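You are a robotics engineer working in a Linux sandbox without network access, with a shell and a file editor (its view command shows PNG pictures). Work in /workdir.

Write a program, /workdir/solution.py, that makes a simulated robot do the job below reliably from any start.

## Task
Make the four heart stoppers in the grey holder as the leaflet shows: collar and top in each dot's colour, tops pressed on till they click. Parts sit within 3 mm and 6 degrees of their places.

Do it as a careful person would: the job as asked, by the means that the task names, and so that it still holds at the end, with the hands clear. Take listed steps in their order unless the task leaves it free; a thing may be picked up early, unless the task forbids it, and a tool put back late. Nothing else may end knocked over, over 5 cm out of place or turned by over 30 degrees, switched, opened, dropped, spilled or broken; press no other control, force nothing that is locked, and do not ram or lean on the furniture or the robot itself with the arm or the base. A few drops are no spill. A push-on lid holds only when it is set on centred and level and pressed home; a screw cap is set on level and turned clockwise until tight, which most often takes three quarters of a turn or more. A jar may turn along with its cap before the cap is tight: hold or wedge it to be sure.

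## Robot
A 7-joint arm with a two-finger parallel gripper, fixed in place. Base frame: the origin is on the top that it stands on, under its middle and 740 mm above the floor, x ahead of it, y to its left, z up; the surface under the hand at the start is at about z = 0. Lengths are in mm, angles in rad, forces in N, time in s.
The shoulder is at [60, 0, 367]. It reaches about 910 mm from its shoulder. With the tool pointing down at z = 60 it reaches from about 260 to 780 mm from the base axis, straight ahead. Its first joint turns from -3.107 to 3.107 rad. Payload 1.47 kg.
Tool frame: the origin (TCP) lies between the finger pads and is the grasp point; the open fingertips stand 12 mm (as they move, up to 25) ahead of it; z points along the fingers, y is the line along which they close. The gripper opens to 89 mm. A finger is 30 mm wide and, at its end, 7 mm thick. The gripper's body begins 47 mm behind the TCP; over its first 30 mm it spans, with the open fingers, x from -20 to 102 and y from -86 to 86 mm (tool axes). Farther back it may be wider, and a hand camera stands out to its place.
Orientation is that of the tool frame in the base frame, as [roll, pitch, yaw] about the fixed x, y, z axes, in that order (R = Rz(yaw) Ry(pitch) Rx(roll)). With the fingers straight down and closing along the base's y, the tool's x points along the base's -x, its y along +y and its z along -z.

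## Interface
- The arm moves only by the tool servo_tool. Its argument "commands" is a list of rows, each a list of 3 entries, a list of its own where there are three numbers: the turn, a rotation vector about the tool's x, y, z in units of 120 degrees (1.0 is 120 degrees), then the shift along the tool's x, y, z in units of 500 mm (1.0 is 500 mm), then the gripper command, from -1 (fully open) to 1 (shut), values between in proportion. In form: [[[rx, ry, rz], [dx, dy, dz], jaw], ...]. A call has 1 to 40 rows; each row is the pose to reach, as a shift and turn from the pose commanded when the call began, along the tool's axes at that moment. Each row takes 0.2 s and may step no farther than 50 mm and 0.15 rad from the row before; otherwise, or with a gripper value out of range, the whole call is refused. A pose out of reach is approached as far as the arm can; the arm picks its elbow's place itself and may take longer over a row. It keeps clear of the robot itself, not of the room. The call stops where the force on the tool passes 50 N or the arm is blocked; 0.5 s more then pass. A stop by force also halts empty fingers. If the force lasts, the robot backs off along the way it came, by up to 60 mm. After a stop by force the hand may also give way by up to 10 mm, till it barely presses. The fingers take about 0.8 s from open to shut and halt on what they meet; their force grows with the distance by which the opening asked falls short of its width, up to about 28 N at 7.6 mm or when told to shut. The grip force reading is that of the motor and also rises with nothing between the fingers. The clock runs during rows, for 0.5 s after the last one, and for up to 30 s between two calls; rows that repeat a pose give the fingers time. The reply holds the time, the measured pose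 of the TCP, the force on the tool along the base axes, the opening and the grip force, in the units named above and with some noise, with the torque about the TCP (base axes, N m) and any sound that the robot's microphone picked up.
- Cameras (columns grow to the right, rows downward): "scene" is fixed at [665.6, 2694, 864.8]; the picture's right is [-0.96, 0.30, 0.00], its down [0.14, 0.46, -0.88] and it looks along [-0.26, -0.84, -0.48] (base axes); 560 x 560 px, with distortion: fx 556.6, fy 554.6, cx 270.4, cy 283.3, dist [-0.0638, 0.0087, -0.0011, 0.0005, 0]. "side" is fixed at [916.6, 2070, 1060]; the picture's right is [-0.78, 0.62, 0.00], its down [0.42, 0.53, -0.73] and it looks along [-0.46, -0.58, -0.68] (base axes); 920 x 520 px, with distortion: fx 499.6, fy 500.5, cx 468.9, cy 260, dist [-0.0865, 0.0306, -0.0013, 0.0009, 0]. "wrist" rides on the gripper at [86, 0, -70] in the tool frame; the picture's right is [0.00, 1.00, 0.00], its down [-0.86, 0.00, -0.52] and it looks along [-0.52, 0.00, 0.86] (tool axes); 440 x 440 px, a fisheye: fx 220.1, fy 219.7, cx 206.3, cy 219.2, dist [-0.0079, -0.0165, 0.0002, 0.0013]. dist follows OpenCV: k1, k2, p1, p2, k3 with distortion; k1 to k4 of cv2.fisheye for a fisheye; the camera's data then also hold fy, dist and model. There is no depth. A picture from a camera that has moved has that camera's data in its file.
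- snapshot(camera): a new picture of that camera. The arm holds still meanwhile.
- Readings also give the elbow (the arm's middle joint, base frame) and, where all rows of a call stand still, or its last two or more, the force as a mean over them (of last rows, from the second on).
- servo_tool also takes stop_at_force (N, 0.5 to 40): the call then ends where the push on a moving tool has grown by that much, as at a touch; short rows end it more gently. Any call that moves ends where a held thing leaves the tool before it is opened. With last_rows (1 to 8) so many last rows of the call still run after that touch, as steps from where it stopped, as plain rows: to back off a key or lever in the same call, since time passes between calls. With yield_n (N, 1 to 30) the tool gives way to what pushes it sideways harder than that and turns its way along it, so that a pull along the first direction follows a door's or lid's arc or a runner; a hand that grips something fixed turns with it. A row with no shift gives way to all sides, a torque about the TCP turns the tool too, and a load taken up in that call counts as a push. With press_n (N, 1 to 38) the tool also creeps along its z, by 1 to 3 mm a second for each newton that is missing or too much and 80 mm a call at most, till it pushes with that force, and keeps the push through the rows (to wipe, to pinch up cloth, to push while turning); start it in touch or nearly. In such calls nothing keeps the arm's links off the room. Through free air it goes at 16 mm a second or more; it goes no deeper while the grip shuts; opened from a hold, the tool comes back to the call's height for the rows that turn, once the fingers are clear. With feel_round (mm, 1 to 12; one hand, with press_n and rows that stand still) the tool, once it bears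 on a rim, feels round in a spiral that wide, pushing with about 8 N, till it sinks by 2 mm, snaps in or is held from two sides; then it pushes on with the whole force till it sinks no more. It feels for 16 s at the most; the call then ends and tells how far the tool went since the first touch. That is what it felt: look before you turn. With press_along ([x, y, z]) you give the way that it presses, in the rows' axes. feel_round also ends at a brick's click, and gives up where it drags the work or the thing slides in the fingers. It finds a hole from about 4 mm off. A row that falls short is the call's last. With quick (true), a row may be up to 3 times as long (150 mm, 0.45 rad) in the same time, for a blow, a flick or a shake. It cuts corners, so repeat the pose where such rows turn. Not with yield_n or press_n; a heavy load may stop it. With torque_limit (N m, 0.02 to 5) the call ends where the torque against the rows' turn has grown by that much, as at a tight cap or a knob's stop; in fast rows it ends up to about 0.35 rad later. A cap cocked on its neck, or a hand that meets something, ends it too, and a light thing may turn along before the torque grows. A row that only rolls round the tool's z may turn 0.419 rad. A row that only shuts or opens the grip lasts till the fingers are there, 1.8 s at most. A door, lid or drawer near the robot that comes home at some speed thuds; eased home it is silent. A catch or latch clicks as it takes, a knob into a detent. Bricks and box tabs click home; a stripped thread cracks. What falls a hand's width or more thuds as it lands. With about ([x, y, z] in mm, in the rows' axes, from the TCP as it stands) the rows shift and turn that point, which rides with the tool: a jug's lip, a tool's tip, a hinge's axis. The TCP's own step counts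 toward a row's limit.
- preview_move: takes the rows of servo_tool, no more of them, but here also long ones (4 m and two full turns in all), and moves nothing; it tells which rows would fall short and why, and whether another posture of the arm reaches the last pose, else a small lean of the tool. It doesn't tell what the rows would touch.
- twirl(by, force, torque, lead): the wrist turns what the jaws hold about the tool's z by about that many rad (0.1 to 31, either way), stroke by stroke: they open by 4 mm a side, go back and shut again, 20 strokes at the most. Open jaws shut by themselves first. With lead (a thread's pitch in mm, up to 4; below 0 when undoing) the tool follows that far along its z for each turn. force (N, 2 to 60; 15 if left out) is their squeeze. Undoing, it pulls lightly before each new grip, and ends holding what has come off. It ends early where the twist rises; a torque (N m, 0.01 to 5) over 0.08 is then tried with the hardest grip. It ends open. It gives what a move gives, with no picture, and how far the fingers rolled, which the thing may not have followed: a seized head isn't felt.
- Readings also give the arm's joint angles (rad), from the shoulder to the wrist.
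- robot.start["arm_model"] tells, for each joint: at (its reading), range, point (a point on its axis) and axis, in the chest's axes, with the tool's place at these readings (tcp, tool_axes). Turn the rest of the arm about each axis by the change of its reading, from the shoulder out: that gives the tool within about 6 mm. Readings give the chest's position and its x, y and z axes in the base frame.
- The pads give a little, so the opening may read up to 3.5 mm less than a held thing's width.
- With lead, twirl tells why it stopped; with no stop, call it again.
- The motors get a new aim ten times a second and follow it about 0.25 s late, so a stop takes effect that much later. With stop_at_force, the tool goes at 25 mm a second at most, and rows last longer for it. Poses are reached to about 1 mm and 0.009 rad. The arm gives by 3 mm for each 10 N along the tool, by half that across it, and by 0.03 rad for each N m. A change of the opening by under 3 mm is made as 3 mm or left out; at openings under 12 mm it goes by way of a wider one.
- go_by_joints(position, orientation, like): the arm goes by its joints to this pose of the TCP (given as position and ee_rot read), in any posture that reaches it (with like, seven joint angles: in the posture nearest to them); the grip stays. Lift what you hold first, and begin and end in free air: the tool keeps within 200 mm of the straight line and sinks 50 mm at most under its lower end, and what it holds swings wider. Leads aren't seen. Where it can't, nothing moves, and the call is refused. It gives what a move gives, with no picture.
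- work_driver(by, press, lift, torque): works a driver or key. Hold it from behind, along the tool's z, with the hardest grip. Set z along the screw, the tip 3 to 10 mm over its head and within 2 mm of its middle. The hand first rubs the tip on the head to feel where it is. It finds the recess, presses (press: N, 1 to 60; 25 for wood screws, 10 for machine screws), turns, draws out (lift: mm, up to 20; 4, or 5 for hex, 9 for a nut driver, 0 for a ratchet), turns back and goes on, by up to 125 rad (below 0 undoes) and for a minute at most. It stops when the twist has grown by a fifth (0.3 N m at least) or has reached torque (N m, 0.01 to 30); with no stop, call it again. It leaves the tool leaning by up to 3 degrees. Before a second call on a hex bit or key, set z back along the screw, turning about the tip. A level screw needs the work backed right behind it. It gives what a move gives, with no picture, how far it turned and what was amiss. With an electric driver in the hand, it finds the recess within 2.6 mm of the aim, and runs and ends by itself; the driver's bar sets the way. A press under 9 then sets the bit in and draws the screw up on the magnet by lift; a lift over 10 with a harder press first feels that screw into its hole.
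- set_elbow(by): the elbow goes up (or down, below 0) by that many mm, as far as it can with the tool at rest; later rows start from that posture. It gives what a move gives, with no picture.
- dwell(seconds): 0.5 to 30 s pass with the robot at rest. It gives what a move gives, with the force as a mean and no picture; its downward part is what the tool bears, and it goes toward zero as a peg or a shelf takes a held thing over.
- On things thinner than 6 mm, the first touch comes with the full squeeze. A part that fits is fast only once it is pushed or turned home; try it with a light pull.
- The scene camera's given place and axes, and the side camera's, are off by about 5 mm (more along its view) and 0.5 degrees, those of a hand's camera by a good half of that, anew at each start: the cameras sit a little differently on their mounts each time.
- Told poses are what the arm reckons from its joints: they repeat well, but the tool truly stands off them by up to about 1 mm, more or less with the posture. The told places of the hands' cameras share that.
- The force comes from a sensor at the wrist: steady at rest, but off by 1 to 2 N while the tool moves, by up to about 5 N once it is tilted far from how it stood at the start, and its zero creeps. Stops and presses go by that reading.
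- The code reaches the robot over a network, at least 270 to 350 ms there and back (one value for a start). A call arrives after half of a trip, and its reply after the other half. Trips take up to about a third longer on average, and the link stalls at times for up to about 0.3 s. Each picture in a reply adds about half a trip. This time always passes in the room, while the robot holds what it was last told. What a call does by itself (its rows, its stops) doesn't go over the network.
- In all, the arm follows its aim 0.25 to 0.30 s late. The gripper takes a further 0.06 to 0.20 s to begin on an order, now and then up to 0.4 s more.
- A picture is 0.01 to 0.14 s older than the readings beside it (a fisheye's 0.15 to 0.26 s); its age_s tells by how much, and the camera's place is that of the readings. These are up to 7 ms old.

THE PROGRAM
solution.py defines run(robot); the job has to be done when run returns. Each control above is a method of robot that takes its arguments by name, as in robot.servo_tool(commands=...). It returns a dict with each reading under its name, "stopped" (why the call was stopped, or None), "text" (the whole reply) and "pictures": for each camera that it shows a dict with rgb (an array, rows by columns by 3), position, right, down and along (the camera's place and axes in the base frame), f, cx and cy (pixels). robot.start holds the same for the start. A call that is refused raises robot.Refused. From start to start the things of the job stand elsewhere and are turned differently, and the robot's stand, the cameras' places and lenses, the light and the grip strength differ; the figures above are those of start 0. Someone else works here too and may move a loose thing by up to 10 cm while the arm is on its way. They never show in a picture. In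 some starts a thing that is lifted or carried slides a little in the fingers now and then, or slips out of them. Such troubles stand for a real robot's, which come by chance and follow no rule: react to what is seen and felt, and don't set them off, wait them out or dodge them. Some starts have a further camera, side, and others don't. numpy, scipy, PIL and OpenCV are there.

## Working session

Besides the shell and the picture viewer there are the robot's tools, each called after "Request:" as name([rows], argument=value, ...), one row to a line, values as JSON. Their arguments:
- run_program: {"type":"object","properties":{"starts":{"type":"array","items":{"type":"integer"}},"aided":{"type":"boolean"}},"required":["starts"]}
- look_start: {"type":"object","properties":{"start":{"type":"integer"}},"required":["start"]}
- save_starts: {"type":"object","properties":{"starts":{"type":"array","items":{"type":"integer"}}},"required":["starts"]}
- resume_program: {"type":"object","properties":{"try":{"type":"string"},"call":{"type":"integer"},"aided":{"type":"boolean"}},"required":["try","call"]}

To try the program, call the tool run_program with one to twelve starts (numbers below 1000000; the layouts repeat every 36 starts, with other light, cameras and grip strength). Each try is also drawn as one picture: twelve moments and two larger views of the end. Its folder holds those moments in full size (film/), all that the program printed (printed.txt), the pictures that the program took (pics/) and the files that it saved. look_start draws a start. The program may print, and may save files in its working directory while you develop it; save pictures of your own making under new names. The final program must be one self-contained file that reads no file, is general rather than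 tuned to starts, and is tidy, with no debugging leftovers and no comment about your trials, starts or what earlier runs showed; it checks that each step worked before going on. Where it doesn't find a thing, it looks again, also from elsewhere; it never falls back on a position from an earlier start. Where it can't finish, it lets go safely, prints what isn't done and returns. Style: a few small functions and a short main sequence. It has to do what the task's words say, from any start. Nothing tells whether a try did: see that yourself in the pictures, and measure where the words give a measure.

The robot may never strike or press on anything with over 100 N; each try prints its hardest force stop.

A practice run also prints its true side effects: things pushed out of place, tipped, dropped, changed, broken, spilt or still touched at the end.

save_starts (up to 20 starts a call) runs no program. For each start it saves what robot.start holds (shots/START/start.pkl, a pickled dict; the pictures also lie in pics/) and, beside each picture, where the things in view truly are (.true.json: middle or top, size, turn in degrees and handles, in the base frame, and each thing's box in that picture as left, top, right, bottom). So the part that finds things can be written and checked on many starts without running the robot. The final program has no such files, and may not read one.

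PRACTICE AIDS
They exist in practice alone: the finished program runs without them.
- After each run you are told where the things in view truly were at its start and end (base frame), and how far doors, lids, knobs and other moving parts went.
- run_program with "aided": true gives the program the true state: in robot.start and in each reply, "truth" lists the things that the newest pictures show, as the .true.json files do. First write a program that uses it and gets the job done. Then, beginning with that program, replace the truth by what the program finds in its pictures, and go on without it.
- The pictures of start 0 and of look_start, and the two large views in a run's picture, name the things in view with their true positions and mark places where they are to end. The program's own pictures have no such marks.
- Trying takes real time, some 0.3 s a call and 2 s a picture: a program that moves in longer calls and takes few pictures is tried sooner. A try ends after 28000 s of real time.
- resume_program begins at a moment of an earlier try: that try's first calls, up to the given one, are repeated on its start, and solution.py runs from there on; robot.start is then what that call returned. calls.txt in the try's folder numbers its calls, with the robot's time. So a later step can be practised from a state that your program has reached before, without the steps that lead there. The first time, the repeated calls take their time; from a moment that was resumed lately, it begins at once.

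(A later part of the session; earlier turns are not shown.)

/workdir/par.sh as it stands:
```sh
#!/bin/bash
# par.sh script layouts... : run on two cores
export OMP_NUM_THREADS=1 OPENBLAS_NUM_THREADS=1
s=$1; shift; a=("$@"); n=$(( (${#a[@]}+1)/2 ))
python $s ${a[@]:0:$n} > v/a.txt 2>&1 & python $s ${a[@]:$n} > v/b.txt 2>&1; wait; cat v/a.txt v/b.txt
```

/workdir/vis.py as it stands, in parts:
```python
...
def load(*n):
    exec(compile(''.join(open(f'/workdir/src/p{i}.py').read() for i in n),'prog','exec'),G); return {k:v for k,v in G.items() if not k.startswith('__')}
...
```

View /workdir/v/m.png

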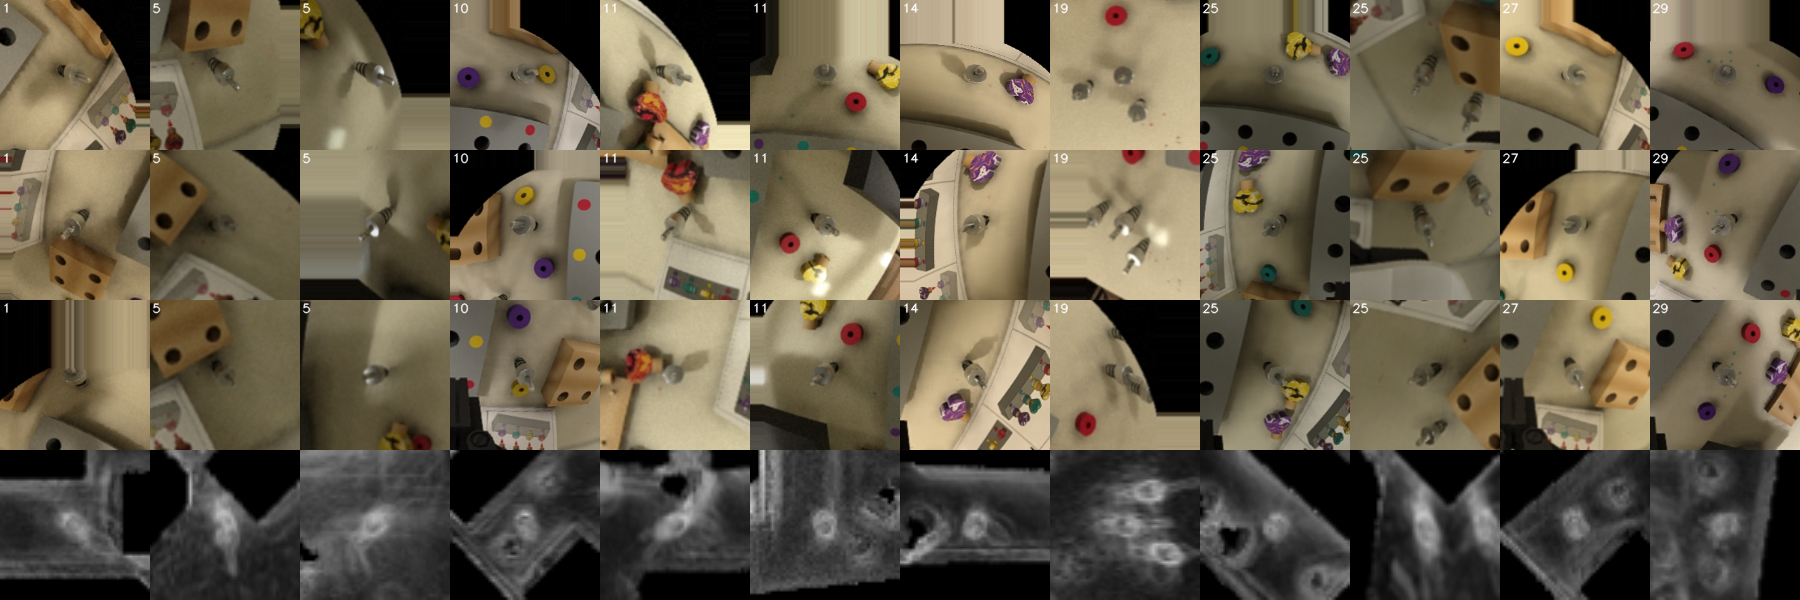

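```bash
cd /workdir
python - <<'E'
import pickle,collections
L=pickle.load(open('/workdir/layouts.pkl','rb'))
c=collections.defaultdict(set)
for l in (L.values() if isinstance(L,dict) else L):
    for t in l: c[t['name']].add(tuple(t['size']))
for k,v in c.items(): print(k,list(v)[:3])
s=pickle.load(open('/workdir/shots/0/start.pkl','rb')); print(s.keys()); print(s['arm_model']['range'])
e=pickle.load(open('/workdir/runs/015_start12/log.pkl','rb'))
for x in e[1:4]: print({k:v for k,v in x['state'].items() if k not in('truth',)})
E
grep -n "peck\|collar\[" runs/015_start12/printed.txt | head -8; cat runs/015_start12/calls.txt | head -8; ls runs/015_start12; cat exp_kin.py | head -40
```

```text
peg board [(128.0, 140.0, 27.0)]
red collar [(30.0, 30.0, 12.0)]
yellow collar [(30.0, 30.0, 12.0)]
teal collar [(30.0, 30.0, 12.0)]
purple collar [(30.0, 30.0, 12.0)]
stopper holder [(252.0, 74.0, 40.0)]
steel stopper [(26.0, 26.0, 72.0)]
red heart top [(48.0, 22.0, 49.0)]
yellow heart top [(48.0, 22.0, 49.0)]
teal heart top [(48.0, 22.0, 49.0)]
purple heart top [(48.0, 22.0, 49.0)]
stopper leaflet [(420.0, 193.0, 265.0)]
drilled block [(100.0, 108.0, 38.0)]
poured panel [(75.0, 4.0, 88.0)]
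medium poured block [(35.0, 57.0, 31.0)]
tall poured block [(35.0, 95.0, 42.0)]
dict_keys(['stopped', 'text', 'clock', 'position', 'ee_rot', 'force', 'wrist_torque', 'finger_gap', 'grasp_force', 'joint angles', 'elbow', 'chest position', 'chest axes', 'pictures', 'arm_model'])
[[-3.05433, 3.05433], [-2.02458, 2.05949], [-3.05433, 3.05433], [-0.05236, 3.15905], [-3.05433, 3.05433], [-1.65806, 3.10669], [-3.05433, 3.05433]]
{'stopped': "stopped in row 10: the force on the tool changed by as much as was asked; the commanded pose now lies on the row's line, as far along as the tool got", 'text': "clock: 63.9\nposition: [406.3, 137.6, 79.1]\nee_rot: [-3.14, -0.005, 0.0]\nforce: [2.1, 1.3, -0.7]\nwrist_torque: [0.07, -0.12, -0.01]\nfinger_gap: 25.6\ngrasp_force: 27.9\njoint angles: [0.522, 0.274, -0.12, 2.599, 0.122, 0.265, 0.29]\nelbow: [175.1, 59.2, 635.1]\njoints allow a turn about the tool's z of: [3.491, -4.189]\nchest position: [0.0, 0.1, 367.0]\nchest axes: [[1.0, 0.0, 0.0], [0.0, 1.0, 0.0], [0.0, 0.0, 1.0]]\nstopped in row 10: the force on the tool changed by as much as was asked; the commanded pose now lies on the row's line, as far along as the tool got", 'clock': 63.9, 'position': [406.3, 137.6, 79.1], 'ee_rot': [-3.14, -0.005, 0.0], 'force': [2.1, 1.3, -0.7], 'wrist_torque': [0.07, -0.12, -0.01], 'finger_gap': 25.6, 'grasp_force': 27.9, 'joint angles': [0.522, 0.274, -0.12, 2.599, 0.122, 0.265, 0.29], 'elbow': [175.1, 59.2, 635.1], "joints allow a turn about the tool's z of": [3.491, -4.189], 'chest position': [0.0, 0.1, 367.0], 'chest axes': [[1.0, 0.0, 0.0], [0.0, 1.0, 0.0], [0.0, 0.0, 1.0]], 'stopped in row 10': "the force on the tool changed by as much as was asked; the commanded pose now lies on the row's line, as far along as the tool got"}
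{'stopped': None, 'text': "clock: 67.8\nposition: [405.0, 137.4, 159.1]\nee_rot: [-3.14, -0.004, 0.0]\nforce: [-0.2, 0.1, 0.3]\nwrist_torque: [-0.01, -0.02, -0.01]\nfinger_gap: 43.6\ngrasp_force: 0.1\njoint angles: [0.555, 0.0, -0.176, 2.604, 0.0, 0.534, 0.38]\nelbow: [109.1, 19.2, 660.0]\njoints allow a turn about the tool's z of: [2.618, -3.316]\nchest position: [0.0, 0.1, 367.0]\nchest axes: [[1.0, 0.0, 0.0], [0.0, 1.0, 0.0], [0.0, 0.0, 1.0]]", 'clock': 67.8, 'position': [405.0, 137.4, 159.1], 'ee_rot': [-3.14, -0.004, 0.0], 'force': [-0.2, 0.1, 0.3], 'wrist_torque': [-0.01, -0.02, -0.01], 'finger_gap': 43.6, 'grasp_force': 0.1, 'joint angles': [0.555, 0.0, -0.176, 2.604, 0.0, 0.534, 0.38], 'elbow': [109.1, 19.2, 660.0], "joints allow a turn about the tool's z of": [2.618, -3.316], 'chest position': [0.0, 0.1, 367.0], 'chest axes': [[1.0, 0.0, 0.0], [0.0, 1.0, 0.0], [0.0, 0.0, 1.0]]}
{'stopped': "stopped in row 17: the force on the tool changed by as much as was asked; the commanded pose now lies on the row's line, as far along as the tool got", 'text': "clock: 88.1\nposition: [405.0, 138.4, 80.1]\nee_rot: [3.142, -0.002, 0.0]\nforce: [-0.2, 0.1, 0.3]\nwrist_torque: [0.0, -0.04, -0.01]\nfinger_gap: 29.6\ngrasp_force: 28.1\njoint angles: [0.414, 0.267, -0.026, 2.601, 0.026, 0.272, 0.363]\nelbow: [178.0, 50.0, 636.2]\njoints allow a turn about the tool's z of: [3.491, -4.189]\nchest position: [0.0, 0.1, 367.0]\nchest axes: [[1.0, 0.0, 0.0], [0.0, 1.0, 0.0], [0.0, 0.0, 1.0]]\nstopped in row 17: the force on the tool changed by as much as was asked; the commanded pose now lies on the row's line, as far along as the tool got", 'clock': 88.1, 'position': [405.0, 138.4, 80.1], 'ee_rot': [3.142, -0.002, 0.0], 'force': [-0.2, 0.1, 0.3], 'wrist_torque': [0.0, -0.04, -0.01], 'finger_gap':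 29.6, 'grasp_force': 28.1, 'joint angles': [0.414, 0.267, -0.026, 2.601, 0.026, 0.272, 0.363], 'elbow': [178.0, 50.0, 636.2], "joints allow a turn about the tool's z of": [3.491, -4.189], 'chest position': [0.0, 0.1, 367.0], 'chest axes': [[1.0, 0.0, 0.0], [0.0, 1.0, 0.0], [0.0, 0.0, 1.0]], 'stopped in row 17': "the force on the tool changed by as much as was asked; the commanded pose now lies on the row's line, as far along as the tool got"}
18:collar[0, 1, 0] 88.1 [405.0, 138.4, 80.1] F [-0.2, 0.1, 0.3] gap 29.6 ["stopped in row 17: the force on the tool changed by as much as was asked; the commanded pose now lies on the row's line, as far along as the tool got"]
21:collar[0, 2, 0] 95.2 [405.2, 139.0, 80.2] F [-0.4, 0.4, 0.8] gap 29.6 ["stopped in row 17: the force on the tool changed by as much as was asked; the commanded pose now lies on the row's line, as far along as the tool got"]
24:collar[0, 3, 0] 99.8 [404.6, 140.7, 104.0] F [-0.3, 0.4, 1.1] gap 29.6 ["stopped in row 4: the force on the tool changed by as much as was asked; the commanded pose now lies on the row's line, as far along as the tool got"]
27:collar[0, 4, 0] 104.5 [404.4, 141.4, 103.9] F [-0.1, 0.5, 0.5] gap 29.6 ["stopped in row 4: the force on the tool changed by as much as was asked; the commanded pose now lies on the row's line, as far along as the tool got"]
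30:collar[2, 0, 0] 109.1 [407.2, 137.0, 104.0] F [-0.1, 0.1, 0.7] gap 29.6 ["stopped in row 4: the force on the tool changed by as much as was asked; the commanded pose now lies on the row's line, as far along as the tool got"]
33:collar[3, 0, 0] 113.8 [408.3, 137.5, 104.0] F [-0.4, 0.2, 1.1] gap 29.6 ["stopped in row 4: the force on the tool changed by as much as was asked; the commanded pose now lies on the row's line, as far along as the tool got"]
1 2.1 s servo_tool
2 5.4 s go_by_joints
3 7.0 s servo_tool
4 13.1 s servo_tool
5 14.4 s servo_tool
6 15.7 s servo_tool
7 20.5 s servo_tool
8 21.8 s servo_tool
calls.txt
film
film.png
log.pkl
pics
printed.txt
solution.py
def frame(R=np.eye(3), p=(0, 0, 0)):
    R, p = np.asarray(R, float), np.asarray(p, float)
    T = np.zeros(np.broadcast_shapes(R.shape[:-2], p.shape[:-1]) + (4, 4))
    T[..., :3, :3], T[..., :3, 3], T[..., 3, 3] = R, p, 1
    return T
class Kin:
    def __init__(s, start):
        m = start['arm_model']
        chest = frame(np.array(start['chest axes']).T, start['chest position'])
        s.zero = np.array(m['at']); s.low, s.high = (np.array(m['range']) + [0.12, -0.12]).T
        s.axes = np.array(m['axis']) @ chest[:3, :3].T
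        s.axes /= np.linalg.norm(s.axes,axis=1,keepdims=True)
        s.points = np.array(m['point']) @ chest[:3, :3].T + chest[:3, 3]
        s.tool = chest @ frame(Rot.from_matrix(np.array(m['tool_axes']).T).as_matrix(), m['tcp'])
    def forward(s, q):
        T, points, axes = frame(p=np.zeros((len(q), 3))), [], []
        for i in range(7):
            points.append(T[:, :3, :3] @ s.points[i] + T[:, :3, 3]); axes.append(T[:, :3, :3] @ s.axes[i])
            R = Rot.from_rotvec(np.outer(q[:, i] - s.zero[i], s.axes[i])).as_matrix()
            T = T @ frame(R, s.points[i] - R @ s.points[i])
        return T @ s.tool, np.stack(points, 1), np.stack(axes, 1)
    def inverse(s, goals, seed=None, steps=40):
        if seed is None:
            wrist = goals[:, :3, 3] - 240 * goals[:, :3, 2] - s.points[0]
            q = np.tile([0, .4, 0, 2., 0, .6, 0], (len(goals), 1)); q[:, 0] = np.arctan2(wrist[:, 1], wrist[:, 0])
            T = s.forward(q)[0]; D = T[:, :3, :3].transpose(0, 2, 1) @ goals[:, :3, :3]
            q[:, 6] = np.arctan2(D[:, 1, 0] - D[:, 0, 1], D[:, 0, 0] + D[:, 1, 1])
        else: q = np.array(np.broadcast_to(seed, (len(goals), 7)))
        for k in range(steps):
            T, points, axes = s.forward(q)
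            e = np.hstack([(goals - T)[:, :3, 3] / 250, Rot.from_matrix(goals[:, :3, :3] @ T[:, :3, :3].transpose(0, 2, 1)).as_rotvec()])
            J = np.concatenate([np.cross(axes, T[:, None, :3, 3] - points) / 250, axes], 2)
            pull = -q * [0, 0, .3, 0, .02, 0, .02] * (k < steps - 10)
            rest = e - np.einsum('nji,nj->ni', J, pull)
            dq = pull + (J @ np.linalg.solve(J.transpose(0, 2, 1) @ J + 1e-3 * np.eye(6), rest[..., None]))[..., 0]
            q = np.clip(q + dq / np.maximum(1, 2 * abs(dq).max(1, keepdims=True)), s.low, s.high)
        return q, np.linalg.norm(e, axis=1) < 0.005
def gj(a,p,R):
    K=Kin(a.r.start); q,ok=K.inverse(frame(R,p)[None]); print('ik',q,ok)
    a.last=a.r.go_by_joints(position=list(map(float,p)),orientation=list(Rot.from_matrix(R).as_euler('xyz')),like=list(q[0])); a.say('gj')
```

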